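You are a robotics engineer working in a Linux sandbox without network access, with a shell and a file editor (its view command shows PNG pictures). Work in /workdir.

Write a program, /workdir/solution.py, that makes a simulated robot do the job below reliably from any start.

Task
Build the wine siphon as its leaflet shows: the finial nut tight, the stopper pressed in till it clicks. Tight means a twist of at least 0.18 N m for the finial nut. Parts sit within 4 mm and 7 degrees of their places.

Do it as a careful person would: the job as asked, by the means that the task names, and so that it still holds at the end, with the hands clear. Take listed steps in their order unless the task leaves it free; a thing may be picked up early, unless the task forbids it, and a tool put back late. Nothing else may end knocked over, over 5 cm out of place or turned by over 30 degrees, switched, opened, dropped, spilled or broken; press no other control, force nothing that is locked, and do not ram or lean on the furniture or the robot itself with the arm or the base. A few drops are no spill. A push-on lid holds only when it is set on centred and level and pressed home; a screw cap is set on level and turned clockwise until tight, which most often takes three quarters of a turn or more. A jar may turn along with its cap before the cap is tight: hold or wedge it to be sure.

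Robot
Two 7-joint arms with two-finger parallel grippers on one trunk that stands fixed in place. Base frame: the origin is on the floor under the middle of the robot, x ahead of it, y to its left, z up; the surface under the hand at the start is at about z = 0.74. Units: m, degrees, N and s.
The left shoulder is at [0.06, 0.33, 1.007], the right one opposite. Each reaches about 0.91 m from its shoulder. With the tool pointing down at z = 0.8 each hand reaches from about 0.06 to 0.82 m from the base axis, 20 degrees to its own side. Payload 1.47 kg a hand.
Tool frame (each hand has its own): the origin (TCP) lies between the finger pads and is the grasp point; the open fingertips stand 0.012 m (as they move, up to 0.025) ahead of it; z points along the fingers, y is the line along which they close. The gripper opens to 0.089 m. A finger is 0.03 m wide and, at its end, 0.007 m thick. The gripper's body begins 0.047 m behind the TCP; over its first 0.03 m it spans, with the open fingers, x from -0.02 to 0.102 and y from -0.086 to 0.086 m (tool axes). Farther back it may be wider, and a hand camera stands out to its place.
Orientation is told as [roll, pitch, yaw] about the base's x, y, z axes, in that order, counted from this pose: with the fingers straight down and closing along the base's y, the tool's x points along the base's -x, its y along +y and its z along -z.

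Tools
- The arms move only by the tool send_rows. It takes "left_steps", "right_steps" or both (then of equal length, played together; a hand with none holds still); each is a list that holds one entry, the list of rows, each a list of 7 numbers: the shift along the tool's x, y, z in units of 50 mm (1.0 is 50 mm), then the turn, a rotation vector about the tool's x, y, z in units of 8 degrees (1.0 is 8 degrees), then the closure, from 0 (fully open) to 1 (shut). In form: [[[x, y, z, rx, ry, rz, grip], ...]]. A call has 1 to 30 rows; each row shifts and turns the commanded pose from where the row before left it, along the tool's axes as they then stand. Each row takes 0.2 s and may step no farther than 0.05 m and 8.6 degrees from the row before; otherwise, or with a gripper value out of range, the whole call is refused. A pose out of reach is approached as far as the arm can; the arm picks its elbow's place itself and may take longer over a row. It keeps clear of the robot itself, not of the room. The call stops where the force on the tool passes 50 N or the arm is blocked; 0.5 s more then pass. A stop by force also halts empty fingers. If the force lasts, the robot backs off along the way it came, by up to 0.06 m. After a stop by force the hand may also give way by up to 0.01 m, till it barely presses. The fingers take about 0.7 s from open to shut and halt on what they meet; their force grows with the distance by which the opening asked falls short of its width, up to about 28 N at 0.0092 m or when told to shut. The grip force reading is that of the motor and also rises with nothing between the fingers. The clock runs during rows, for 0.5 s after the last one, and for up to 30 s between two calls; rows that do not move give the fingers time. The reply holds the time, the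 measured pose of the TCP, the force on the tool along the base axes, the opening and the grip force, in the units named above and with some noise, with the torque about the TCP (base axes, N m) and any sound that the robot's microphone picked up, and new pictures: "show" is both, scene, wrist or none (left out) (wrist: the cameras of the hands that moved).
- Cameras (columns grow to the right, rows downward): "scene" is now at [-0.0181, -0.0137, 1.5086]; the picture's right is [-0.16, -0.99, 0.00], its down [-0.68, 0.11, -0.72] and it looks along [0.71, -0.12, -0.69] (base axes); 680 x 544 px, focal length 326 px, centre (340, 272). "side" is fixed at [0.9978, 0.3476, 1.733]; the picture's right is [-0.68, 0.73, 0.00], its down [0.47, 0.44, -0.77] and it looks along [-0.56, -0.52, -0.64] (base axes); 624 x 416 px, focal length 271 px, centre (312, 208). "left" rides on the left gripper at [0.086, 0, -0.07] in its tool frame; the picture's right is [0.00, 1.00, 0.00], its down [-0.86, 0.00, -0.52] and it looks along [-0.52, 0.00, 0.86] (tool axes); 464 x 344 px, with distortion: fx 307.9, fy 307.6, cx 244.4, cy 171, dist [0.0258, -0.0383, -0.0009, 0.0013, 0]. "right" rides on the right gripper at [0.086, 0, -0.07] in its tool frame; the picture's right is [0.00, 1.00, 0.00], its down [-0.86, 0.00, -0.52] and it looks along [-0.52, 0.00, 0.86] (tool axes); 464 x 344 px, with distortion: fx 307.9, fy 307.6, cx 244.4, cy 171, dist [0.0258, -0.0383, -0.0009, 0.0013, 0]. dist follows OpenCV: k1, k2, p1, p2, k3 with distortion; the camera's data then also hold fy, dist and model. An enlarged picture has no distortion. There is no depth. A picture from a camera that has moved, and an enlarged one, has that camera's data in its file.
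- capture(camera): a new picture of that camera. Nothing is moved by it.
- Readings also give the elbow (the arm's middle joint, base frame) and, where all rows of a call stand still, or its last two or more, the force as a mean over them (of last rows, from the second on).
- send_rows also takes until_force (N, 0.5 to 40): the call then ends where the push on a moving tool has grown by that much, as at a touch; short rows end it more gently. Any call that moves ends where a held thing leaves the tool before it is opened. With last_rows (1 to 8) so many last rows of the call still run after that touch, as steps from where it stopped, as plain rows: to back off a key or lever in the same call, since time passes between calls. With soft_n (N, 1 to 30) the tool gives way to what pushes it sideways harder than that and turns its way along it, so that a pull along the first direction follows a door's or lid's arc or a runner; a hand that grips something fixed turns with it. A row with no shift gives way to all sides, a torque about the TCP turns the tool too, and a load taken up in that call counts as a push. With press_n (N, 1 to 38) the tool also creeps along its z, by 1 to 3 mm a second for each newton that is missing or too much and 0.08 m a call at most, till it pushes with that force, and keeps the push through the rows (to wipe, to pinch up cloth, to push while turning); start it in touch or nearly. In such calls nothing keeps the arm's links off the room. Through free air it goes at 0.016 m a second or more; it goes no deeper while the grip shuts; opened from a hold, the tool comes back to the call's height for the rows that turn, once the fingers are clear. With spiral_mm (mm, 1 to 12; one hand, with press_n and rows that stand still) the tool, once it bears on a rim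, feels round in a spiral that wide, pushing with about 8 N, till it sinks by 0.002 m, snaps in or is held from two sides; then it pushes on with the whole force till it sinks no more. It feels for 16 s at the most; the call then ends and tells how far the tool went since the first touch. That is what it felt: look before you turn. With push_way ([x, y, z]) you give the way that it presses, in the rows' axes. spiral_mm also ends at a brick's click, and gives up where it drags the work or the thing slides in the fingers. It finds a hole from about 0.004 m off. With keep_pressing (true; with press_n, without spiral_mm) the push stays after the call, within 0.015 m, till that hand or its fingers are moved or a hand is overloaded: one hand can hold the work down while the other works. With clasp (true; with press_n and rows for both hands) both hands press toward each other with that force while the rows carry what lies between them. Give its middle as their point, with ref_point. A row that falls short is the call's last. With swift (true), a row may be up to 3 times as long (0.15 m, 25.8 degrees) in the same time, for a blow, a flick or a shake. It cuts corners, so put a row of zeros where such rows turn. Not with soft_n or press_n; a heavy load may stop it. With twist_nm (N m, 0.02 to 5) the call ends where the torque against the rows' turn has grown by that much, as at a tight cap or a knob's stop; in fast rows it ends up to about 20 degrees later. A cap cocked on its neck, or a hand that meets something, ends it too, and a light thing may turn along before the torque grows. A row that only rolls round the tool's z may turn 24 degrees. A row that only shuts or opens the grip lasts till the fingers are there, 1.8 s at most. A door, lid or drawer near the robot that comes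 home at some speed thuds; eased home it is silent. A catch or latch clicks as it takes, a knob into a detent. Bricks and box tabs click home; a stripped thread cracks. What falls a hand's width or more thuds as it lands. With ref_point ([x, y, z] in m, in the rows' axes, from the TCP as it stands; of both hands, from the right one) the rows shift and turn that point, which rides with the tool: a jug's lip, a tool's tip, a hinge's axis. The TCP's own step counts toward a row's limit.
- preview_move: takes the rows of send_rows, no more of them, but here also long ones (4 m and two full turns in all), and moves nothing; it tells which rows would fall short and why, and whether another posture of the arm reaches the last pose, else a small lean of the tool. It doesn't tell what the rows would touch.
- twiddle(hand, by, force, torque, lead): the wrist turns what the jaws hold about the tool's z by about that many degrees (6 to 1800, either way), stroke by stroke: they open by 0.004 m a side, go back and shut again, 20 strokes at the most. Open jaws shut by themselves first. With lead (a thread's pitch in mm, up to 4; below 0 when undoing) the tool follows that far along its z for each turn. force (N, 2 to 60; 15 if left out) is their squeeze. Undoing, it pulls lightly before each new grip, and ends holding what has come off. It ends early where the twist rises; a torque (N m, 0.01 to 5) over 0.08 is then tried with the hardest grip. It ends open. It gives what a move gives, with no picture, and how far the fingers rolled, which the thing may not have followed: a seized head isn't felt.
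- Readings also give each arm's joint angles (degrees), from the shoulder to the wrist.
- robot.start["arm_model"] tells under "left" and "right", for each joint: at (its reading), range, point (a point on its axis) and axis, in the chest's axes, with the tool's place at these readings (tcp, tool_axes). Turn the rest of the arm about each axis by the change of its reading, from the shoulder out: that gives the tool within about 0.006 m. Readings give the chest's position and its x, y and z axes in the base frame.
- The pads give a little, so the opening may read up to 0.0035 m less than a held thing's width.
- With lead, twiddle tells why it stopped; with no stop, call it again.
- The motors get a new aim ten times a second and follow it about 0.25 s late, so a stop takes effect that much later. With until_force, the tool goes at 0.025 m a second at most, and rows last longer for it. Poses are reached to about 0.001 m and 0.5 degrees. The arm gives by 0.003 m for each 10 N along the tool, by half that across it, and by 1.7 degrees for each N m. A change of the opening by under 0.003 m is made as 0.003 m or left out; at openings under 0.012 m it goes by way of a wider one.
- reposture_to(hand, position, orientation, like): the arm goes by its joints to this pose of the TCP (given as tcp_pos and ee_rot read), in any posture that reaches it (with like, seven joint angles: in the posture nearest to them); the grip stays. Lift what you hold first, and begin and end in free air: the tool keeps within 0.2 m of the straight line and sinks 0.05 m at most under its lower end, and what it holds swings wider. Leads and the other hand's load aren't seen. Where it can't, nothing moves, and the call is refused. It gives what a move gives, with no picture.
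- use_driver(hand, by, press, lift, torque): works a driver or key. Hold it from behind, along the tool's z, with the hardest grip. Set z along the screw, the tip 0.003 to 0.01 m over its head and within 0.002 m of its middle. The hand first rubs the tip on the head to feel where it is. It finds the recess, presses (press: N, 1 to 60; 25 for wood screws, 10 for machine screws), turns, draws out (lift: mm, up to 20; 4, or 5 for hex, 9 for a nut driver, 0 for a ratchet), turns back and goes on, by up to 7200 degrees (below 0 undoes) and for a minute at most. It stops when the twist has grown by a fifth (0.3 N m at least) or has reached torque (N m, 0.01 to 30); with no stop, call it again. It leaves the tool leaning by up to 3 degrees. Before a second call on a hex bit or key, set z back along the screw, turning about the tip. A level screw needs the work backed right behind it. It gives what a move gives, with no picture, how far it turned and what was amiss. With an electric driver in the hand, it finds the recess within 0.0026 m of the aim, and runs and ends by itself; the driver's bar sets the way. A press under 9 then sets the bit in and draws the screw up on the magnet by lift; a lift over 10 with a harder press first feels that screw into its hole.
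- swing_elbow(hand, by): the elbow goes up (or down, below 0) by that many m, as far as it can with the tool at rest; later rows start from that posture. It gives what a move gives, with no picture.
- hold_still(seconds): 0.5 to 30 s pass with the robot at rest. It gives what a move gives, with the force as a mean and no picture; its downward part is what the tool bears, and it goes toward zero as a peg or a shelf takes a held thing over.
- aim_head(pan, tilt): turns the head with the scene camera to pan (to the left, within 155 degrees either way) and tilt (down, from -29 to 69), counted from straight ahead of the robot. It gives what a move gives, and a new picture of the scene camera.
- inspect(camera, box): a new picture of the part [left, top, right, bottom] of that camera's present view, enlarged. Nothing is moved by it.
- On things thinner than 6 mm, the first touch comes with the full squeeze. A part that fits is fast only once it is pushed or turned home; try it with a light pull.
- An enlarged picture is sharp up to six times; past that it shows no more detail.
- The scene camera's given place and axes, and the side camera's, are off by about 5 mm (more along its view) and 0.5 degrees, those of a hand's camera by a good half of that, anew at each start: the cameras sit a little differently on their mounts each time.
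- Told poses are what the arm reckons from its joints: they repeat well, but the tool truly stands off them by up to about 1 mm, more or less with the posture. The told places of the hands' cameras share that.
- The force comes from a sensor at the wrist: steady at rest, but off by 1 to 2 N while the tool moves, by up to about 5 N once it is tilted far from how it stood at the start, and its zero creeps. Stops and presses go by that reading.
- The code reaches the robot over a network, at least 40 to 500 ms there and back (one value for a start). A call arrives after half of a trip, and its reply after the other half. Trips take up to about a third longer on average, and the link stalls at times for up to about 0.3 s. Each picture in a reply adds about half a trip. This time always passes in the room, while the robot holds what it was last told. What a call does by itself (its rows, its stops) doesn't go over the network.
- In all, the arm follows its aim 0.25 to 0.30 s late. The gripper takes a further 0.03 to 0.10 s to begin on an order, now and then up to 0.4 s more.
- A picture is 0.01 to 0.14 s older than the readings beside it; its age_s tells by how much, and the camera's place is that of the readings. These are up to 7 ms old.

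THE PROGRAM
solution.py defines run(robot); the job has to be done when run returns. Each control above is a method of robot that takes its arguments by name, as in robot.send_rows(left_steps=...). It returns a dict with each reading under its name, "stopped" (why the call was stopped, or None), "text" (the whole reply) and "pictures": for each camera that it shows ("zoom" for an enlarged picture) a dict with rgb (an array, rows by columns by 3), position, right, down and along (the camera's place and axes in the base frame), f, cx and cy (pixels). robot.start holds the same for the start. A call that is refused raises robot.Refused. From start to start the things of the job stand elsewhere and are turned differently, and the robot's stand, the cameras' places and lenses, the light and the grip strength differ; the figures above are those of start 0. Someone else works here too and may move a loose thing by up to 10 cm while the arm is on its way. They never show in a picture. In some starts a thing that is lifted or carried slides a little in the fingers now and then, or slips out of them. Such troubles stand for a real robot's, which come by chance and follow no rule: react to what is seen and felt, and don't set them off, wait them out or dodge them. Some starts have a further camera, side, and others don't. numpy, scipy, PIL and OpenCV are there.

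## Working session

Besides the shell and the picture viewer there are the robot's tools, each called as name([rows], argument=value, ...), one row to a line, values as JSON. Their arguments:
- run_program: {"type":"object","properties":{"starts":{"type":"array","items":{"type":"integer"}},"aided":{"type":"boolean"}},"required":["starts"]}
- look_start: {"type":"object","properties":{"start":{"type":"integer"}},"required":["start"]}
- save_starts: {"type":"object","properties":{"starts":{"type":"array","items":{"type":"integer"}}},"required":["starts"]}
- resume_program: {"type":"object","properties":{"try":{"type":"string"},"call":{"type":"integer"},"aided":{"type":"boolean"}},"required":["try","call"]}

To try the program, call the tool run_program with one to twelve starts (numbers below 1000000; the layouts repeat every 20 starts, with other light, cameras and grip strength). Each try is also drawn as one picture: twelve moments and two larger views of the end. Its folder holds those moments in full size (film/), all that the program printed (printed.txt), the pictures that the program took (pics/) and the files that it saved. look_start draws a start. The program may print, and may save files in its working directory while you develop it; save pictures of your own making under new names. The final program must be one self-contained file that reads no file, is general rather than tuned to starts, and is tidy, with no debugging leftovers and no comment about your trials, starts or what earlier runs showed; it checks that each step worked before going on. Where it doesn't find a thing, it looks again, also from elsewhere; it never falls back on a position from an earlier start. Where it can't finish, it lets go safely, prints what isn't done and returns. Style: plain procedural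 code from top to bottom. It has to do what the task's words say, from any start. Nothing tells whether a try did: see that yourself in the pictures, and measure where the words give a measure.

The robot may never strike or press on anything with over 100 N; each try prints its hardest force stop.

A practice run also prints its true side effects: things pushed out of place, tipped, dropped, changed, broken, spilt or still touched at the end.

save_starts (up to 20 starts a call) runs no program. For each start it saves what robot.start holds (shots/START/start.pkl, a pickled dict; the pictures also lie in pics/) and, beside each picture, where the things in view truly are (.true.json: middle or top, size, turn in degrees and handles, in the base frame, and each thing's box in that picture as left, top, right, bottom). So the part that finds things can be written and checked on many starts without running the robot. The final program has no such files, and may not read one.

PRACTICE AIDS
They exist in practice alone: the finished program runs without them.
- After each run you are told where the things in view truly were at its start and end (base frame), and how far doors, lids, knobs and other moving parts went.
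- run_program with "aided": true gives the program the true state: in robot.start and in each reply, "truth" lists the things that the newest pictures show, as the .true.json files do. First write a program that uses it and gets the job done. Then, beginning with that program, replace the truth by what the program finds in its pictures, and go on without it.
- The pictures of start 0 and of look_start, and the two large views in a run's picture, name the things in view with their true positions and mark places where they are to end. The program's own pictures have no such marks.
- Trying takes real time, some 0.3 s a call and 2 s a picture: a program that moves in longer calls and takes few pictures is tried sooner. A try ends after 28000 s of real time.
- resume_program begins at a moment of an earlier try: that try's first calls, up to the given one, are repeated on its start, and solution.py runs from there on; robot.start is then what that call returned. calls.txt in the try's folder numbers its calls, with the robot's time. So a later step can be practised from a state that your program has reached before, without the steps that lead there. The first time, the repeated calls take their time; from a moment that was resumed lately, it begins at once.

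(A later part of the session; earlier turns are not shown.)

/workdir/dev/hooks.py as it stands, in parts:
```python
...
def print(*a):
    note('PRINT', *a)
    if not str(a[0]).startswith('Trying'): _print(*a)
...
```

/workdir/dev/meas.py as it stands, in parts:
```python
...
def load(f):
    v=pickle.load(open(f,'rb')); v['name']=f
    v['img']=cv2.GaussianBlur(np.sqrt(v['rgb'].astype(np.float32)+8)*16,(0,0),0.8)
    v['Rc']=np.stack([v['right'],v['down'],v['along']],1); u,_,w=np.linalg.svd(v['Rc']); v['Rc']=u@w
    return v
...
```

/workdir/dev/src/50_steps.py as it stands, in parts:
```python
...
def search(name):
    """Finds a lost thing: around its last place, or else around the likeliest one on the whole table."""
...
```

run_program(starts=[401,402,403,404,405,406,407,408,409,410,411,412])

```text
start 401: the program ran to its end; ended at 910 s after 358 calls; force stops 0; side effects: none; picture: runs/031_start401/film.png
truly, at the start (base frame, m): copper drip dish middle [0.387, 0.002, 0.747], turned 103.0 degrees; stoneware tasting cup middle [0.384, 0.266, 0.764], turned -7.0 degrees; square iron post middle [0.555, 0.157, 0.813], turned -88.0 degrees; ring arm middle [0.578, -0.22, 0.746], turned -100.0 degrees; iron vine leaf middle [0.422, -0.166, 0.746], turned -92.0 degrees; cork ring middle [0.436, -0.497, 0.749], turned 156.0 degrees; siphon flask middle [0.55, 0.332, 0.823], turned 92.0 degrees; ice tube middle [0.552, 0.252, 0.786], turned 92.0 degrees; finial nut middle [0.629, -0.352, 0.753], turned 172.0 degrees; tube stopper middle [0.554, 0.205, 0.757], turned 92.0 degrees; parts holder middle [0.553, 0.249, 0.768], turned -88.0 degrees; siphon foot middle [0.53, 0.01, 0.768], turned -90.0 degrees; tap leaflet middle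 [0.711, 0.23, 0.873], turned 90.0 degrees; siphon leaflet middle [0.781, -0.24, 0.873], turned -88.0 degrees
truly, at the end (base frame, m): copper drip dish middle [0.53, 0.05, 0.763], turned 103.0 degrees; stoneware tasting cup middle [0.529, 0.049, 0.784], turned -7.0 degrees; square iron post middle [0.53, -0.039, 0.824], turned -90.0 degrees; ring arm middle [0.53, 0.017, 0.863], turned -90.0 degrees; iron vine leaf middle [0.53, -0.064, 0.876], turned -90.0 degrees; cork ring middle [0.529, 0.05, 0.87], turned 152.0 degrees; siphon flask middle [0.528, 0.049, 0.906], turned 89.0 degrees; ice tube middle [0.529, 0.05, 0.954], turned 90.0 degrees; finial nut middle [0.529, -0.038, 0.899], turned -84.0 degrees; tube stopper middle [0.529, 0.05, 0.998], turned 90.0 degrees; basket pin middle [0.585, -0.52, 0.769], turned 90.0 degrees; basket pin middle [0.585, -0.57, 0.769], turned 90.0 degrees; parts holder middle [0.553, 0.249, 0.768], turned -88.0 degrees; pin block middle [0.585, -0.545, 0.751], turned 90.0 degrees
Trying again, as nothing bears the arm.
The siphon is built.

start 402: the program ran to its end; ended at 921 s after 366 calls; force stops 0; side effects: none; picture: runs/031_start402/film.png
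truly, at the start (base frame, m): copper drip dish middle [0.354, 0.126, 0.747], turned 99.0 degrees; stoneware tasting cup middle [0.424, 0.245, 0.764], turned 48.0 degrees; square iron post middle [0.51, 0.128, 0.813], turned -95.0 degrees; ring arm middle [0.403, -0.231, 0.746], turned 96.0 degrees; iron vine leaf middle [0.389, -0.059, 0.746], turned 163.0 degrees; cork ring middle [0.454, -0.498, 0.749], turned 151.0 degrees; siphon flask middle [0.524, 0.303, 0.823], turned 85.0 degrees; ice tube middle [0.517, 0.223, 0.786], turned 85.0 degrees; finial nut middle [0.508, -0.378, 0.753], turned -90.0 degrees; tube stopper middle [0.514, 0.176, 0.757], turned 85.0 degrees; parts holder middle [0.517, 0.221, 0.768], turned -95.0 degrees; tap leaflet middle [0.711, 0.13, 0.873], turned 90.0 degrees; siphon foot middle [0.53, -0.09, 0.768], turned -90.0 degrees
truly, at the end (base frame, m): copper drip dish middle [0.529, -0.05, 0.763], turned 99.0 degrees; stoneware tasting cup middle [0.529, -0.051, 0.784], turned 48.0 degrees; square iron post middle [0.53, -0.139, 0.824], turned -90.0 degrees; ring arm middle [0.531, -0.084, 0.863], turned -91.0 degrees; iron vine leaf middle [0.53, -0.164, 0.876], turned -91.0 degrees; cork ring middle [0.532, -0.05, 0.87], turned -165.0 degrees; siphon flask middle [0.532, -0.051, 0.906], turned 56.0 degrees; ice tube middle [0.533, -0.05, 0.954], turned 40.0 degrees; finial nut middle [0.531, -0.138, 0.899], turned -162.0 degrees; tube stopper middle [0.533, -0.05, 0.998], turned 45.0 degrees; parts holder middle [0.517, 0.221, 0.768], turned -95.0 degrees; basket pin middle [0.585, -0.62, 0.769], turned 90.0 degrees; siphon leaflet middle [0.707, -0.348, 0.873], turned -88.0 degrees
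Trying again, as the right hand was stopped: stopped in row 4 (right hand): the held thing left the tool; the commanded pose is now the measured one.
Trying again, as the left hand was stopped: stopped in row 6 (left hand): the held thing left the tool; the commanded pose is now the measured one.
Trying again, as the left hand was stopped: stopped in row 5 (left hand): the held thing left the tool; the commanded pose is now the measured one.
The siphon is built.

start 403: the program ran to its end; ended at 774 s after 309 calls; force stops 0; side effects: none; picture: runs/031_start403/film.png
truly, at the start (base frame, m): copper drip dish middle [0.381, 0.071, 0.747], turned 30.0 degrees; stoneware tasting cup middle [0.402, -0.162, 0.764], turned 94.0 degrees; square iron post middle [0.519, 0.073, 0.813], turned -84.0 degrees; ring arm middle [0.548, -0.387, 0.746], turned -73.0 degrees; iron vine leaf middle [0.543, -0.555, 0.746], turned 26.0 degrees; cork ring middle [0.407, -0.534, 0.749], turned -161.0 degrees; siphon flask middle [0.501, 0.247, 0.823], turned 96.0 degrees; ice tube middle [0.509, 0.167, 0.786], turned 96.0 degrees; finial nut middle [0.421, -0.268, 0.753], turned -107.0 degrees; tube stopper middle [0.514, 0.12, 0.757], turned 96.0 degrees; parts holder middle [0.509, 0.165, 0.768], turned -84.0 degrees; tap leaflet middle [0.711, 0.08, 0.873], turned 90.0 degrees; siphon foot middle [0.53, -0.14, 0.768], turned -90.0 degrees; siphon leaflet middle [0.74, -0.391, 0.873], turned -90.0 degrees
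truly, at the end (base frame, m): copper drip dish middle [0.53, -0.1, 0.763], turned 29.0 degrees; stoneware tasting cup middle [0.53, -0.099, 0.784], turned 93.0 degrees; square iron post middle [0.53, -0.189, 0.824], turned -90.0 degrees; ring arm middle [0.53, -0.133, 0.863], turned -90.0 degrees; iron vine leaf middle [0.53, -0.214, 0.876], turned -91.0 degrees; cork ring middle [0.53, -0.1, 0.87], turned -131.0 degrees; siphon flask middle [0.53, -0.1, 0.906], turned 61.0 degrees; ice tube middle [0.53, -0.099, 0.954], turned 90.0 degrees; finial nut middle [0.53, -0.188, 0.899], turned -71.0 degrees; tube stopper middle [0.53, -0.099, 0.998], turned 106.0 degrees; parts holder middle [0.509, 0.165, 0.768], turned -84.0 degrees
The siphon is built.

start 404: the program ran to its end; ended at 819 s after 302 calls; force stops 0; side effects: none; picture: runs/031_start404/film.png
truly, at the start (base frame, m): copper drip dish middle [0.415, 0.24, 0.747], turned -102.0 degrees; stoneware tasting cup middle [0.458, 0.054, 0.764], turned -5.0 degrees; square iron post middle [0.54, 0.121, 0.813], turned -90.0 degrees; ring arm middle [0.59, -0.491, 0.746], turned -57.0 degrees; iron vine leaf middle [0.365, -0.385, 0.746], turned 93.0 degrees; cork ring middle [0.496, -0.28, 0.749], turned -49.0 degrees; siphon flask middle [0.541, 0.296, 0.823], turned 90.0 degrees; ice tube middle [0.54, 0.216, 0.786], turned 90.0 degrees; finial nut middle [0.488, -0.411, 0.753], turned -80.0 degrees; tube stopper middle [0.54, 0.169, 0.757], turned 90.0 degrees; siphon leaflet middle [0.796, -0.33, 0.873], turned -90.0 degrees; siphon foot middle [0.53, -0.09, 0.768], turned -90.0 degrees; parts holder middle [0.54, 0.213, 0.768], turned -90.0 degrees; tap bonnet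 middle [0.93, -0.18, 0.772], turned 90.0 degrees; tap leaflet middle [0.711, 0.13, 0.873], turned 90.0 degrees; basket pin middle [0.585, -0.62, 0.769], turned 90.0 degrees
truly, at the end (base frame, m): copper drip dish middle [0.529, -0.051, 0.763], turned -117.0 degrees; stoneware tasting cup middle [0.529, -0.051, 0.784], turned -6.0 degrees; square iron post middle [0.53, -0.139, 0.824], turned -90.0 degrees; ring arm middle [0.53, -0.083, 0.863], turned -91.0 degrees; iron vine leaf middle [0.528, -0.164, 0.876], turned -92.0 degrees; cork ring middle [0.531, -0.049, 0.87], turned -19.0 degrees; siphon flask middle [0.53, -0.05, 0.906], turned 75.0 degrees; ice tube middle [0.529, -0.051, 0.954], turned 60.0 degrees; finial nut middle [0.53, -0.138, 0.899], turned -101.0 degrees; tube stopper middle [0.529, -0.05, 0.998], turned 75.0 degrees; parts holder middle [0.54, 0.213, 0.768], turned -90.0 degrees; basket pin middle [0.585, -0.62, 0.769], turned 90.0 degrees
The siphon is built.

start 405: the program ran to its end; ended at 818 s after 320 calls; force stops 0; side effects: none; picture: runs/031_start405/film.png
truly, at the start (base frame, m): copper drip dish middle [0.537, 0.154, 0.747], turned -25.0 degrees; stoneware tasting cup middle [0.534, 0.268, 0.764], turned 179.0 degrees; square iron post middle [0.698, 0.052, 0.813], turned -89.0 degrees; ring arm middle [0.615, -0.289, 0.746], turned -84.0 degrees; iron vine leaf middle [0.571, 0.061, 0.746], turned 166.0 degrees; cork ring middle [0.582, -0.523, 0.749], turned 50.0 degrees; siphon flask middle [0.695, 0.227, 0.823], turned 91.0 degrees; ice tube middle [0.696, 0.147, 0.786], turned 91.0 degrees; finial nut middle [0.548, -0.398, 0.753], turned -71.0 degrees; tube stopper middle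 [0.697, 0.1, 0.757], turned 91.0 degrees; siphon foot middle [0.68, -0.09, 0.768], turned -90.0 degrees; parts holder middle [0.696, 0.144, 0.768], turned -89.0 degrees; siphon leaflet middle [0.879, -0.321, 0.873], turned -97.0 degrees
truly, at the end (base frame, m): copper drip dish middle [0.68, -0.05, 0.763], turned -42.0 degrees; stoneware tasting cup middle [0.678, -0.05, 0.784], turned 149.0 degrees; square iron post middle [0.68, -0.139, 0.824], turned -90.0 degrees; ring arm middle [0.681, -0.083, 0.863], turned -91.0 degrees; iron vine leaf middle [0.681, -0.164, 0.876], turned -90.0 degrees; cork ring middle [0.681, -0.048, 0.87], turned 4.0 degrees; siphon flask middle [0.682, -0.048, 0.906], turned 45.0 degrees; ice tube middle [0.684, -0.047, 0.954], turned 120.0 degrees; finial nut middle [0.681, -0.138, 0.899], turned -89.0 degrees; tube stopper middle [0.684, -0.047, 0.998], turned 121.0 degrees
Trying again, as the dish is not where it should be.
The siphon is built.

start 406: the program ran to its end; ended at 952 s after 340 calls; force stops 0; side effects: none; picture: runs/031_start406/film.png
truly, at the start (base frame, m): copper drip dish middle [0.564, -0.093, 0.747], turned 139.0 degrees; stoneware tasting cup middle [0.546, 0.088, 0.764], turned -152.0 degrees; square iron post middle [0.665, 0.106, 0.813], turned -98.0 degrees; ring arm middle [0.71, -0.475, 0.746], turned -24.0 degrees; iron vine leaf middle [0.587, -0.281, 0.746], turned 91.0 degrees; cork ring middle [0.741, -0.279, 0.749], turned -59.0 degrees; siphon flask middle [0.689, 0.279, 0.823], turned 82.0 degrees; ice tube middle [0.678, 0.2, 0.786], turned 82.0 degrees; finial nut middle [0.645, -0.379, 0.753], turned 23.0 degrees; tube stopper middle [0.672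, 0.153, 0.757], turned 82.0 degrees; siphon foot middle [0.68, -0.09, 0.768], turned -90.0 degrees; siphon leaflet middle [0.931, -0.315, 0.873], turned -85.0 degrees; basket pin middle [0.735, -0.62, 0.769], turned 90.0 degrees; pin block middle [0.735, -0.645, 0.751], turned 90.0 degrees
truly, at the end (base frame, m): copper drip dish middle [0.681, -0.05, 0.763], turned 139.0 degrees; stoneware tasting cup middle [0.678, -0.049, 0.784], turned -150.0 degrees; ring arm middle [0.68, -0.084, 0.863], turned -90.0 degrees; iron vine leaf middle [0.679, -0.164, 0.876], turned -91.0 degrees; cork ring middle [0.68, -0.049, 0.87], turned -75.0 degrees; siphon flask middle [0.68, -0.049, 0.906], turned 31.0 degrees; ice tube middle [0.68, -0.049, 0.954], turned 125.0 degrees; finial nut middle [0.68, -0.138, 0.899], turned 129.0 degrees; tube stopper middle [0.68, -0.049, 0.998], turned 135.0 degrees
Trying again, as the nut is not where it should be.
Trying again, as the right hand was stopped: stopped in row 10 (right hand): the held thing left the tool; the commanded pose is now the measured one.
The siphon is built.

start 407: the program ran to its end; ended at 797 s after 327 calls; force stops 0; side effects: none; picture: runs/031_start407/film.png
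truly, at the start (base frame, m): copper drip dish middle [0.364, 0.183, 0.747], turned 178.0 degrees; stoneware tasting cup middle [0.372, 0.431, 0.764], turned -46.0 degrees; square iron post middle [0.488, 0.257, 0.813], turned -85.0 degrees; ring arm middle [0.478, -0.161, 0.746], turned -114.0 degrees; iron vine leaf middle [0.369, -0.336, 0.746], turned 34.0 degrees; cork ring middle [0.336, -0.033, 0.749], turned -18.0 degrees; siphon flask middle [0.472, 0.431, 0.823], turned 95.0 degrees; ice tube middle [0.479, 0.351, 0.786], turned 95.0 degrees; finial nut middle [0.369, -0.219, 0.753], turned 63.0 degrees; tube stopper middle [0.483, 0.305, 0.757], turned 95.0 degrees; siphon leaflet middle [0.681, -0.188, 0.873], turned -89.0 degrees; parts holder middle [0.479, 0.349, 0.768], turned -85.0 degrees; siphon foot middle [0.48, 0.06, 0.768], turned -90.0 degrees; tap leaflet middle [0.661, 0.28, 0.873], turned 90.0 degrees; basket pin middle [0.535, -0.47, 0.769], turned 90.0 degrees; pin block middle [0.535, -0.495, 0.751], turned 90.0 degrees
truly, at the end (base frame, m): copper drip dish middle [0.48, 0.099, 0.763], turned 177.0 degrees; stoneware tasting cup middle [0.48, 0.1, 0.784], turned -122.0 degrees; square iron post middle [0.48, 0.011, 0.824], turned -90.0 degrees; ring arm middle [0.48, 0.067, 0.863], turned -90.0 degrees; iron vine leaf middle [0.48, -0.014, 0.876], turned -90.0 degrees; cork ring middle [0.48, 0.1, 0.87], turned -31.0 degrees; siphon flask middle [0.48, 0.099, 0.906], turned 91.0 degrees; ice tube middle [0.48, 0.098, 0.954], turned 90.0 degrees; finial nut middle [0.48, 0.012, 0.899], turned 47.0 degrees; tube stopper middle [0.48, 0.099, 0.998], turned 76.0 degrees; parts holder middle [0.479, 0.349, 0.768], turned -85.0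 degrees; basket pin middle [0.535, -0.47, 0.769], turned 90.0 degrees; basket pin middle [0.535, -0.52, 0.769], turned 90.0 degrees; pin block middle [0.535, -0.495, 0.751], turned 90.0 degrees; spindle wing nut middle [0.535, -0.62, 0.752], turned 90.0 degrees; tap leaflet middle [0.661, 0.28, 0.873], turned 90.0 degrees
Trying again, as the right hand falls short of [   0.362   -0.234    0.789 -116.813  -55.   ].
Trying again, as the left hand was stopped: stopped in row 7 (left hand): the held thing left the tool; the commanded pose is now the measured one.
The siphon is built.

start 408: the program ran to its end; ended at 867 s after 309 calls; force stops 0; side effects: none; picture: runs/031_start408/film.png
truly, at the start (base frame, m): copper drip dish middle [0.475, 0.184, 0.747], turned 78.0 degrees; stoneware tasting cup middle [0.461, 0.001, 0.764], turned -71.0 degrees; square iron post middle [0.596, 0.074, 0.813], turned -93.0 degrees; ring arm middle [0.549, -0.323, 0.746], turned -70.0 degrees; iron vine leaf middle [0.452, -0.559, 0.746], turned 106.0 degrees; cork ring middle [0.428, -0.43, 0.749], turned -114.0 degrees; siphon flask middle [0.605, 0.249, 0.823], turned 87.0 degrees; ice tube middle [0.601, 0.169, 0.786], turned 87.0 degrees; finial nut middle [0.427, -0.293, 0.753], turned -79.0 degrees; tube stopper middle [0.599, 0.122, 0.757], turned 87.0 degrees; siphon foot middle [0.58, -0.09, 0.768], turned -90.0 degrees; parts holder middle [0.601, 0.166, 0.768], turned -93.0 degrees
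truly, at the end (base frame, m): copper drip dish middle [0.581, -0.05, 0.763], turned 74.0 degrees; stoneware tasting cup middle [0.579, -0.049, 0.784], turned -71.0 degrees; square iron post middle [0.58, -0.139, 0.824], turned -90.0 degrees; ring arm middle [0.58, -0.083, 0.863], turned -90.0 degrees; iron vine leaf middle [0.58, -0.164, 0.876], turned -90.0 degrees; cork ring middle [0.58, -0.05, 0.87], turned -98.0 degrees; siphon flask middle [0.581, -0.05, 0.906], turned 45.0 degrees; ice tube middle [0.581, -0.05, 0.954], turned 45.0 degrees; finial nut middle [0.58, -0.138, 0.899], turned -103.0 degrees; tube stopper middle [0.58, -0.05, 0.998], turned 90.0 degrees
Trying again, as the dish is not where it should be.
The siphon is built.

start 409: the program ran to its end; ended at 1040 s after 366 calls; force stops 0; side effects: none; picture: runs/031_start409/film.png
truly, at the start (base frame, m): copper drip dish middle [0.521, 0.071, 0.747], turned 114.0 degrees; stoneware tasting cup middle [0.495, -0.028, 0.764], turned -160.0 degrees; square iron post middle [0.618, 0.18, 0.813], turned -68.0 degrees; ring arm middle [0.614, -0.317, 0.746], turned -82.0 degrees; iron vine leaf middle [0.493, -0.118, 0.746], turned 39.0 degrees; cork ring middle [0.495, -0.417, 0.749], turned -141.0 degrees; siphon flask middle [0.554, 0.343, 0.823], turned 112.0 degrees; ice tube middle [0.583, 0.268, 0.786], turned 112.0 degrees; finial nut middle [0.635, -0.196, 0.753], turned -15.0 degrees; tube stopper middle [0.601, 0.225, 0.757], turned 112.0 degrees; parts holder middle [0.584, 0.266, 0.768], turned -68.0 degrees; siphon foot middle [0.63, -0.04, 0.768], turned -90.0 degrees
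truly, at the end (base frame, m): copper drip dish middle [0.63, 0.0, 0.763], turned 113.0 degrees; stoneware tasting cup middle [0.629, 0.0, 0.784], turned -160.0 degrees; square iron post middle [0.63, -0.089, 0.824], turned -90.0 degrees; ring arm middle [0.63, -0.034, 0.863], turned -90.0 degrees; iron vine leaf middle [0.63, -0.114, 0.876], turned -90.0 degrees; cork ring middle [0.63, 0.0, 0.87], turned -109.0 degrees; siphon flask middle [0.63, 0.0, 0.906], turned 75.0 degrees; ice tube middle [0.63, 0.0, 0.954], turned 60.0 degrees; finial nut middle [0.63, -0.088, 0.899], turned -74.0 degrees; tube stopper middle [0.63, 0.0, 0.998], turned 135.0 degrees; parts holder middle [0.584, 0.266, 0.768], turned -68.0 degrees
Trying again, as nothing bears the arm.
Trying again, as the cork is not where it should be.
The siphon is built.

start 410: the program ran to its end; ended at 1022 s after 365 calls; force stops 0; side effects: none; picture: runs/031_start410/film.png
truly, at the start (base frame, m): copper drip dish middle [0.366, -0.031, 0.747], turned 85.0 degrees; stoneware tasting cup middle [0.379, 0.297, 0.764], turned 28.0 degrees; square iron post middle [0.464, 0.073, 0.813], turned -96.0 degrees; ring arm middle [0.437, -0.318, 0.746], turned 36.0 degrees; iron vine leaf middle [0.35, -0.158, 0.746], turned -102.0 degrees; cork ring middle [0.434, -0.472, 0.749], turned 77.0 degrees; siphon flask middle [0.483, 0.247, 0.823], turned 84.0 degrees; ice tube middle [0.474, 0.168, 0.786], turned 84.0 degrees; finial nut middle [0.512, -0.47, 0.753], turned -151.0 degrees; tube stopper middle [0.469, 0.121, 0.757], turned 84.0 degrees; siphon leaflet middle [0.679, -0.341, 0.873], turned -89.0 degrees; parts holder middle [0.474, 0.165, 0.768], turned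 -96.0 degrees; siphon foot middle [0.48, -0.09, 0.768], turned -90.0 degrees; basket pin middle [0.535, -0.62, 0.769], turned 90.0 degrees; tap leaflet middle [0.661, 0.13, 0.873], turned 90.0 degrees; pin block middle [0.535, -0.645, 0.751], turned 90.0 degrees
truly, at the end (base frame, m): copper drip dish middle [0.48, -0.049, 0.763], turned 84.0 degrees; stoneware tasting cup middle [0.48, -0.052, 0.784], turned 24.0 degrees; square iron post middle [0.48, -0.139, 0.824], turned -90.0 degrees; ring arm middle [0.481, -0.084, 0.863], turned -91.0 degrees; iron vine leaf middle [0.481, -0.164, 0.876], turned -90.0 degrees; cork ring middle [0.481, -0.05, 0.87], turned 121.0 degrees; siphon flask middle [0.482, -0.051, 0.906], turned 76.0 degrees; ice tube middle [0.48, -0.051, 0.954], turned 75.0 degrees; finial nut middle [0.481, -0.138, 0.899], turned -101.0 degrees; tube stopper middle [0.481, -0.05, 0.998], turned 40.0 degrees; basket pin middle [0.535, -0.62, 0.769], turned 90.0 degrees; parts holder middle [0.474, 0.165, 0.768], turned -96.0 degrees; siphon leaflet middle [0.679, -0.341, 0.873], turned -89.0 degrees; basket pin middle [0.535, -0.67, 0.769], turned 90.0 degrees; pin block middle [0.535, -0.645, 0.751], turned 90.0 degrees
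Trying again, as the nut is not where it should be.
Trying again, as the fingers closed to 0 mm on the cup.
Trying again, as the cup is not where it should be.
The siphon is built.

start 411: the program ran to its end; ended at 879 s after 321 calls; force stops 0; side effects: none; picture: runs/031_start411/film.png
truly, at the start (base frame, m): copper drip dish middle [0.437, 0.116, 0.747], turned -175.0 degrees; stoneware tasting cup middle [0.372, 0.204, 0.764], turned -111.0 degrees; square iron post middle [0.546, 0.07, 0.813], turned -88.0 degrees; ring arm middle [0.436, -0.296, 0.746], turned -97.0 degrees; iron vine leaf middle [0.373, -0.012, 0.746], turned 175.0 degrees; cork ring middle [0.48, -0.503, 0.749], turned -129.0 degrees; siphon flask middle [0.54, 0.245, 0.823], turned 92.0 degrees; ice tube middle [0.543, 0.165, 0.786], turned 92.0 degrees; finial nut middle [0.43, -0.158, 0.753], turned 67.0 degrees; tube stopper middle [0.544, 0.118, 0.757], turned 92.0 degrees; siphon foot middle [0.53, -0.09, 0.768], turned -90.0 degrees; parts holder middle [0.543, 0.162, 0.768], turned -88.0 degrees; tap leaflet middle [0.711, 0.13, 0.873], turned 90.0 degrees
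truly, at the end (base frame, m): copper drip dish middle [0.53, -0.05, 0.763], turned -176.0 degrees; stoneware tasting cup middle [0.529, -0.05, 0.784], turned -107.0 degrees; square iron post middle [0.53, -0.139, 0.824], turned -90.0 degrees; ring arm middle [0.53, -0.084, 0.863], turned -91.0 degrees; iron vine leaf middle [0.529, -0.164, 0.876], turned -91.0 degrees; cork ring middle [0.529, -0.05, 0.87], turned -84.0 degrees; siphon flask middle [0.528, -0.05, 0.906], turned 88.0 degrees; ice tube middle [0.528, -0.05, 0.954], turned 60.0 degrees; finial nut middle [0.529, -0.138, 0.899], turned 105.0 degrees; tube stopper middle [0.528, -0.049, 0.998], turned 45.0 degrees; basket pin middle [0.585, -0.62, 0.769], turned 90.0 degrees; parts holder middle [0.543, 0.162, 0.768], turned -88.0 degrees
Trying again, as the leaf is not where it should be.
The siphon is built.

start 412: the program ran to its end; ended at 805 s after 307 calls; force stops 0; side effects: none; picture: runs/031_start412/film.png
truly, at the start (base frame, m): copper drip dish middle [0.472, 0.171, 0.747], turned 105.0 degrees; stoneware tasting cup middle [0.438, 0.386, 0.764], turned 104.0 degrees; square iron post middle [0.612, 0.176, 0.813], turned -85.0 degrees; ring arm middle [0.536, -0.323, 0.746], turned 117.0 degrees; iron vine leaf middle [0.506, -0.155, 0.746], turned 126.0 degrees; cork ring middle [0.532, -0.457, 0.749], turned -159.0 degrees; siphon flask middle [0.598, 0.35, 0.823], turned 95.0 degrees; ice tube middle [0.604, 0.271, 0.786], turned 95.0 degrees; finial nut middle [0.426, -0.316, 0.753], turned -158.0 degrees; tube stopper middle [0.608, 0.224, 0.757], turned 95.0 degrees; parts holder middle [0.604, 0.268, 0.768], turned -85.0 degrees; siphon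 foot middle [0.58, 0.01, 0.768], turned -90.0 degrees; siphon leaflet middle [0.768, -0.24, 0.873], turned -90.0 degrees; tap leaflet middle [0.761, 0.23, 0.873], turned 90.0 degrees
truly, at the end (base frame, m): copper drip dish middle [0.58, 0.05, 0.763], turned 105.0 degrees; stoneware tasting cup middle [0.58, 0.05, 0.784], turned 89.0 degrees; square iron post middle [0.58, -0.039, 0.824], turned -90.0 degrees; ring arm middle [0.58, 0.017, 0.863], turned -90.0 degrees; iron vine leaf middle [0.58, -0.064, 0.876], turned -91.0 degrees; cork ring middle [0.58, 0.05, 0.87], turned -125.0 degrees; siphon flask middle [0.58, 0.049, 0.906], turned 87.0 degrees; ice tube middle [0.579, 0.049, 0.954], turned 60.0 degrees; finial nut middle [0.58, -0.038, 0.899], turned -107.0 degrees; tube stopper middle [0.579, 0.05, 0.998], turned 77.0 degrees; basket pin middle [0.635, -0.52, 0.769], turned 90.0 degrees; parts holder middle [0.604, 0.268, 0.768], turned -85.0 degrees; basket pin middle [0.635, -0.57, 0.769], turned 90.0 degrees
The siphon is built.
```

```bash
cd /workdir; head -c 600 runs/031_start401/calls.txt; echo; grep -n "until_force" runs/031_start401/calls.txt | cut -c1-260 | sed -n 1,40p; cat dev/zs.py
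```

```text
1 3.3 s send_rows
2 6.7 s send_rows
3 9.2 s send_rows
4 9.3 s inspect
5 12.6 s send_rows
6 12.7 s inspect
7 14.7 s send_rows
8 17.5 s send_rows
9 17.7 s inspect
10 20.9 s send_rows
11 21.1 s inspect
12 24.1 s send_rows
13 27.1 s send_rows
14 27.2 s inspect
15 30.5 s send_rows
16 30.6 s inspect
17 32.6 s send_rows
18 35.4 s send_rows
19 35.6 s inspect
20 38.8 s send_rows
21 38.9 s inspect
22 41.9 s send_rows
23 72.1 s preview_move
24 78.0 s send_rows
25 78.1 s inspect
26 80.3 s send_rows
27 82.8 s send_rows
28 83.0 s inspect
29 84.9 s send_rows
30 88.5 s send_rows
31 90.2 s send_rows
32 92.3 s 
# montage of a final run's pictures: zs.py run first count [step]
import cv2,numpy as np,glob,sys
d=glob.glob('/workdir/runs/'+sys.argv[1]+'*')[0]
fs=sorted(glob.glob(d+'/pics/*_zoom.png'))
num=lambda f:int(f.split('/')[-1].split('_')[0])
fs.sort(key=num)
if ',' in sys.argv[2]: fs=[f for f in fs if str(num(f)) in sys.argv[2].split(',')]
else: fs=[f for f in fs if num(f)>=int(sys.argv[2])][:int(sys.argv[3])]
ims=[cv2.resize(cv2.imread(f),(400,297),interpolation=cv2.INTER_AREA) for f in fs]
for i,f in zip(ims,fs): cv2.putText(i,str(num(f)),(4,22),0,0.7,(0,255,255),2)
while len(ims)%3: ims.append(ims[0]*0)
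cv2.imwrite(sys.argv[4] if len(sys.argv)>4 else '/tmp/a.png',np.vstack([np.hstack(ims[i:i+3]) for i in range(0,len(ims),3)]))
```

```bash
cd /workdir; grep -hE "insert arm" -A4 runs/030*/log.txt | grep -E "lower|rock" | cut -c1-100
```

```text
 261.9 L31 lower 3 True 1.2 [ 0.1 -0.2  0.1]
 298.2 L35 lower 3 True 1.3 [-0.3 -0.6  0.5]
 403.5 L43 lower 3 True 1.4 [-0.2 -0.4  0.5]
 247.2 L31 lower 3 True 1.2 [-0.4  0.   0.3]
 355.5 L43 lower 3 True 1.0 [-0.3  0.7 -0.3]
 325.1 L35 lower 3 True 1.3 [-0.2 -0.2  0.3]
 283.2 L31 lower 3 True 1.1 [ 0.3 -0.2  1. ]
 307.6 L35 lower 3 True 0.4 [-0.2 -0.1  0.4]
 432.5 L41 lower 3 True 1.5 [0.6 0.2 0. ]
 293.3 L31 lower 3 True 1.2 [0.  0.  0.3]
 302.5 L31 lower 3 True 1.3 [0.2 0.  0.9]
 381.7 L39 lower 3 True 0.1 [-0.4  0.3  0.5]
```

```bash
cd /workdir/dev; cat > t_cen.py <<'E'
import glob,pickle,re,numpy as np,sys
np.set_printoptions(suppress=True,precision=1,linewidth=220,sign=' ')
vec=lambda s:np.array(re.search(r'\[([^\]]*)\]',s).group(1).split(),float)
R=[]
for d in sorted(glob.glob('/workdir/runs/0[23]*_start*')):
    try: L=open(d+'/log.txt').read().splitlines()
    except Exception: continue
    if not any('true err' in l for l in L): continue
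    last={}; axes=[]; plan=None
    for i,l in enumerate(L):
        w=l.split()
        if len(w)<4: continue
        if w[2]=='true': last[w[4]]=vec(l)
        if w[2]=='plan': plan=(w[4],vec(l[l.index(']')+1:]))
        if w[2]=='insert' and (not axes or axes[-1][0]!=w[1]): axes.append((w[1],last['foot'][:2]))
        if w[2]=='centre':
            n=int(w[1][1:])+1
            try: t=pickle.load(open(f'{d}/v{n:03d}.pkl','rb'))['truth']
            except Exception: continue
            nxt=[m for m in L[i:i+8] if 'true err '+w[3] in m]
            if not nxt: continue
            ax=np.array(t['foot']['centre'][:2])+[0,0.04]
            o=(np.array(t[w[3]]['centre'][:2])-ax)*1000
            R.append((d[-12:],w[3],plan[0][0],plan[1][3:],vec(l),o,np.median([a[1] for a in axes],0),last['foot'][:2],last[w[3]][:2],vec(nxt[0])[:2]))
for n in ('cork','flask','tube','stopper'):
    A=[r for r in R if r[1]==n]; print(n,len(A))
    for k,lab in ((4,'off'),(5,'true after'),(6,'axis err'),(7,'last foot err'),(8,'held err'),(9,'sits err')):
        M=np.array([r[k] for r in A]); print('   ',lab,M.mean(0).round(2),M.std(0).round(2),np.sort(np.hypot(*M.T))[-4:])
    for r in A:
        if np.hypot(*r[5])>2.5: print('      ',*r)
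E
python3 t_cen.py
```

```text
cork 47
    off [-0.  -0.4] [ 1.   0.6] [ 2.   2.   2.1  2.2]
    true after [ 0.   0.6] [ 0.7  0.5] [ 1.4  1.4  2.   2.2]
    axis err [-0.2  0.4] [ 0.7  0.5] [ 1.6  1.6  1.6  3.3]
    last foot err [-0.2 -0.1] [ 0.8  0.7] [ 1.6  1.6  1.7  3.9]
    held err [-0.  -0.4] [ 0.7  0.7] [ 1.6  1.9  2.2  2.3]
    sits err [-0.2 -0.1] [ 0.7  0.5] [ 1.2  1.2  2.2  3.3]
flask 46
    off [-0.1 -0.3] [ 1.2  1.2] [ 2.7  3.   3.3  3.8]
    true after [-0.2  1. ] [ 1.  1.] [ 3.   3.2  3.2  3.6]
    axis err [-0.2  0.4] [ 0.7  0.6] [ 1.6  1.7  2.1  3.4]
    last foot err [ 0.   0.5] [ 1.2  0.8] [ 2.5  3.   3.5  3.9]
    held err [ 0.9  0.6] [ 2.4  1.1] [ 7.2  7.3  7.3  9.3]
    sits err [-0.   0.3] [ 0.9  0.6] [ 2.   2.   2.2  2.4]
       024_start200 flask l [  0.1  22. ] [-1.1 -0.7] [ 1.  3.] [-0.1  0.2] [ 0.1 -0. ] [ 0.  -0.1] [ 0.1 -0.4]
       024_start201 flask l [ 30.   0.] [-2.1 -1.2] [ 3.  2.] [ 1.4  1.5] [ 2.7  2.3] [ 4.   3.1] [ 1.3  1.8]
       026_start305 flask l [  0.2  33. ] [ 1.  -2.3] [-2.  2.] [-0.4 -1.1] [-0.8 -1.4] [-0.3 -0.6] [-0.6 -0.5]
       030_start317 flask l [  0.1  11. ] [-2.5 -2.9] [ 0.  3.] [-0.1  0.3] [ 2.5  0.4] [ 1.4 -0.3] [ 1.6 -0.3]
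       030_start319 flask l [ 29.9   0. ] [ 1.8 -2.8] [-1.  3.] [ 0.2  0.1] [ 0.1  0.5] [ 0.4  0.3] [-0.3 -0.2]
       030_start320 flask l [-0.1 22. ] [ 1.9  1.3] [-3. -0.] [-3.2  1.2] [-3.6  1.5] [-1.9  0.3] [-2.4  0.4]
tube 46
    off [ 0.  -1.8] [ 1.8  1.4] [ 4.7  5.1  5.4  5.4]
    true after [ 0.1  0.9] [ 1.1  1. ] [ 3.2  3.2  3.6  4. ]
    axis err [-0.2  0.4] [ 0.7  0.6] [ 1.6  1.7  2.5  3.5]
    last foot err [ 0.1  0.6] [ 1.3  0.9] [ 3.   3.9  4.2  4.5]
    held err [ 0.1  0.2] [ 0.8  0.6] [ 1.4  1.5  1.9  3. ]
    sits err [-0.2  0.7] [ 0.9  0.7] [ 2.1  2.4  3.1  3.3]
       023_start206 tube l [135.2 -33. ] [-0.8 -0.9] [ 3. -0.] [-0.5  0.3] [ 1.5  1. ] [-1.   0.7] [-0.7  1.9]
       023_start216 tube l [ 30.   0.] [ 0.1 -4.1] [ 1.  3.] [ 0.8  0.3] [ 0.8  0.6] [ 1.5  1.2] [ 0.1 -0.3]
       024_start201 tube l [ 45.4   0. ] [-3.9 -3.3] [ 3.  2.] [ 1.9  1.6] [ 2.9  3.1] [ 2.1  2.1] [ 1.4  2.8]
       030_start317 tube l [  0.1  22. ] [-1.  -5.3] [ 0.  4.] [-0.1  0.4] [ 2.5  0.4] [ 0.7 -0.1] [ 1.4 -0.1]
       030_start319 tube l [ 30.1   0. ] [ 1.2 -4.3] [-1.  3.] [ 0.2  0.1] [ 0.   0.3] [-0.3  0. ] [ 0.1  0.2]
       030_start320 tube l [-0.1 33. ] [ 2.8 -0.1] [-3.  1.] [-3.3  1.2] [-3.6  1.5] [-1.4 -0.1] [-3.3  0.4]
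stopper 42
    off [-0.6 -1. ] [ 1.6  1.2] [ 3.5  3.6  4.   4.9]
    true after [ 0.5  0.7] [ 1.3  0.9] [ 3.2  3.2  3.2  3.2]
    axis err [-0.1  0.4] [ 0.7  0.6] [ 1.6  1.7  2.3  3.4]
    last foot err [ 0.2  0.4] [ 1.1  1.1] [ 2.6  2.7  2.8  4.6]
    held err [-0.1  0.1] [ 1.   0.9] [ 2.8  3.2  3.2  3.3]
    sits err [-0.6 -0.2] [ 0.9  0.9] [ 2.   2.3  3.   3.5]
       021_start126 stopper l [134.3 -33. ] [-2.3 -1.7] [ 3. -1.] [-0.2  0.1] [-0.7 -2. ] [-1.7  0.7] [-1.5  0.3]
       023_start206 stopper l [134.3 -33. ] [-0.1 -0.5] [ 3. -0.] [-0.5  0.4] [ 1.6  0.4] [-0.8  0.8] [-1.  1.]
       023_start213 stopper l [119.9 -22. ] [ 1.7 -0.5] [ 2.  2.] [ 0.1  0.4] [ 2.2  1.7] [-0.8  0.2] [-0.2 -0.3]
       024_start216 stopper l [ 30.   0.] [-0.4 -1. ] [ 3.  1.] [ 1.   0.3] [ 1.1  0.4] [-0.6  0.2] [-3.5 -0.2]
       024_start220 stopper l [-15.  11.] [-2.1  1.8] [ 2.  2.] [-0.1  1.6] [-0.8  0.6] [-0.  -0.3] [-2.3 -0. ]
       026_start306 stopper l [135. -33.] [-3.9 -3. ] [ 1.  3.] [ 0.1  0. ] [-0.3 -0.8] [ 2.6 -1.9] [-1.3  0.9]
       030_start312 stopper l [ 89.1   0. ] [-2.9 -0.3] [ 3.  1.] [ 0.3  0.6] [ 2.   4.1] [-0.1 -0.2] [ 0.1 -3. ]
       030_start340 stopper l [-14.9  11. ] [-2.9 -0.8] [ 3.  1.] [ 0.9  0.1] [ 1.3 -0. ] [ 0.3 -0. ] [-1.2  0.5]
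```

```bash
cd /workdir/dev; cat >> t_cen.py <<'E'
print()
for n in ('cork','flask','tube','stopper'):
    A=[r for r in R if r[1]==n]
    for lab,f in (('sits-axis',lambda r:r[9]-r[6]),('sits-lastfoot',lambda r:r[9]-r[7]),('sits-mean',lambda r:r[9]-(r[7]+r[6])/2),('open loop',lambda r:-r[4]+r[4]*min(0.8,dict(cork=1.2,flask=.7,tube=1.5,stopper=1.5)[n]/np.hypot(*r[4]))-r[5])):
        M=np.array([f(r) for r in A]); print(n,lab,M.mean(0).round(2),M.std(0).round(2),np.sort(np.hypot(*M.T))[-5:])
E
python3 t_cen.py | tail -17; grep -E "mount|depth" ../runs/030_start320/log.txt ../runs/024_start201/log.txt ../runs/030_start312/log.txt; grep -B1 -E "true err foot" ../runs/030_start320/log.txt | grep "true err" | awk '{print $2,$6,$7,$8,$9}' | tr '\n' ';'
```

```text
cork sits-axis [ 0.  -0.4] [ 0.6  0.5] [ 1.2  1.5  1.8  2.1  2.1]
cork sits-lastfoot [ 0. -0.] [ 0.4  0.5] [ 0.9  1.2  1.3  1.3  1.3]
cork sits-mean [ 0.  -0.2] [ 0.5  0.5] [ 1.   1.2  1.2  1.5  1.7]
cork open loop [-0.  -0.5] [ 0.7  0.6] [ 1.4  1.5  1.6  2.   2.4]
flask sits-axis [ 0.2 -0.1] [ 1.   0.6] [ 2.1  2.3  2.3  2.4  2.6]
flask sits-lastfoot [-0.  -0.2] [ 0.9  0.6] [ 2.   2.1  2.4  2.4  3. ]
flask sits-mean [ 0.1 -0.1] [ 0.8  0.6] [ 1.4  2.   2.3  2.4  2.7]
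flask open loop [ 0.3 -0.8] [ 1.   0.8] [ 2.2  2.3  2.4  2.7  3.8]
tube sits-axis [-0.   0.3] [ 0.8  0.8] [ 1.9  2.   2.   2.3  3.1]
tube sits-lastfoot [-0.2  0. ] [ 1.   0.9] [ 2.3  2.4  2.6  3.1  3.7]
tube sits-mean [-0.1  0.2] [ 0.7  0.8] [ 1.7  2.1  2.2  2.2  3.1]
tube open loop [-0.1 -0.1] [ 1.   0.8] [ 1.9  2.   2.2  2.8  4.2]
stopper sits-axis [-0.5 -0.6] [ 1.2  1. ] [ 2.7  2.8  3.   3.6  4.5]
stopper sits-lastfoot [-0.8 -0.6] [ 1.2  1.4] [ 2.7  3.   3.1  4.6  7.3]
stopper sits-mean [-0.6 -0.6] [ 1.1  1.1] [ 2.3  2.3  2.5  4.6  5.5]
stopper open loop [-0.2 -0.3] [ 1.3  0.9] [ 2.6  3.   3.   3.   3. ]
../runs/030_start320/log.txt:  33.3 L4 mount left 0.66 [ 2.7 -2.6 -0.4]
../runs/030_start320/log.txt:  51.4 L8 mount right 0.72 [-1.6  1.   2. ]
../runs/030_start320/log.txt:  51.4 L8 depth left [-3.6 -3.6 -3.6 -3.5 -3.5 -2.8 -2.5 -2.2 -2.2 -0.9  0.1]
../runs/030_start320/log.txt:  51.4 L8 depth right [-9.6 -5.7 -5.7 -5.6 -5.2 -5.  -4.9 -4.9 -4.6 -4.5 -4.3 -4.1 -3.4 -3.2 -3.2 -3.2 -3.  -3.  -0.4]
../runs/024_start201/log.txt:  30.4 L4 mount left 0.63 [-0.9 -0.6  0.7]
../runs/024_start201/log.txt:  51.8 L8 mount right 0.72 [-1.2  0.2  3.6]
../runs/024_start201/log.txt:  51.8 L8 depth left [-7.2 -1.7 -0.2 -0.1 -0.   1.1  1.2  1.5  1.6  1.6  1.7  1.7]
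../runs/024_start201/log.txt:  51.8 L8 depth right [-5.9 -5.5 -2.9 -1.8 -1.4 -1.3 -0.9 -0.5 -0.5 -0.4 -0.3  0.6  0.6]
../runs/030_start312/log.txt:  22.9 L4 mount left 0.71 [ 0.2 -0.7  0.4]
../runs/030_start312/log.txt:  39.5 L8 mount right 0.64 [-0.3  1.   4.9]
../runs/030_start312/log.txt:  39.5 L8 depth left [-6.  -0.9 -0.4  0.1  0.1  0.3  0.5  0.5  0.5  0.6  1.2  1.2  1.3]
../runs/030_start312/log.txt:  39.5 L8 depth right [-7.2 -4.6 -4.4 -3.3 -3.  -2.4 -2.3 -1.5 -1.3 -1.  -0.8 -0.8 -0.5  0.7  0.7]
L15 [-3.3 1.2 0. ];L16 [-3.2 1.2 0. ];L16 [-3.3 1.2 0. ];L20 [-3.7 1.5 0. ];L21 [-3.4 1. 0. ];L21 [-3.5 1.2 0. ];L27 [-1.4 0.2 0. ];L28 [-1.7 0.3 0. ];L28 [-1.5 0.3 0. ];L40 [-1.8 0.3 0. ];L41 [-1.6 0.6 0. ];L41 [-1.7 0.5 0. ];L45 [-0.2 0.8 0. ];L46 [0.1 0.6 0. ];L46 [0. 0.7 0. ];L73 [-3.4 2.5 0. ];L74 [-2.9 2.1 0. ];L74 [-3.1 2.2 0. ];L78 [-3.7 1.6 0. ];L79 [-3.5 1.4 0. ];L79 [-3.6 1.5 0. ];L93 [-0.8 1. 0. ];L94 [-2.6 -0.4 0. ];L94 [-0.4 0.3 0. ];
```

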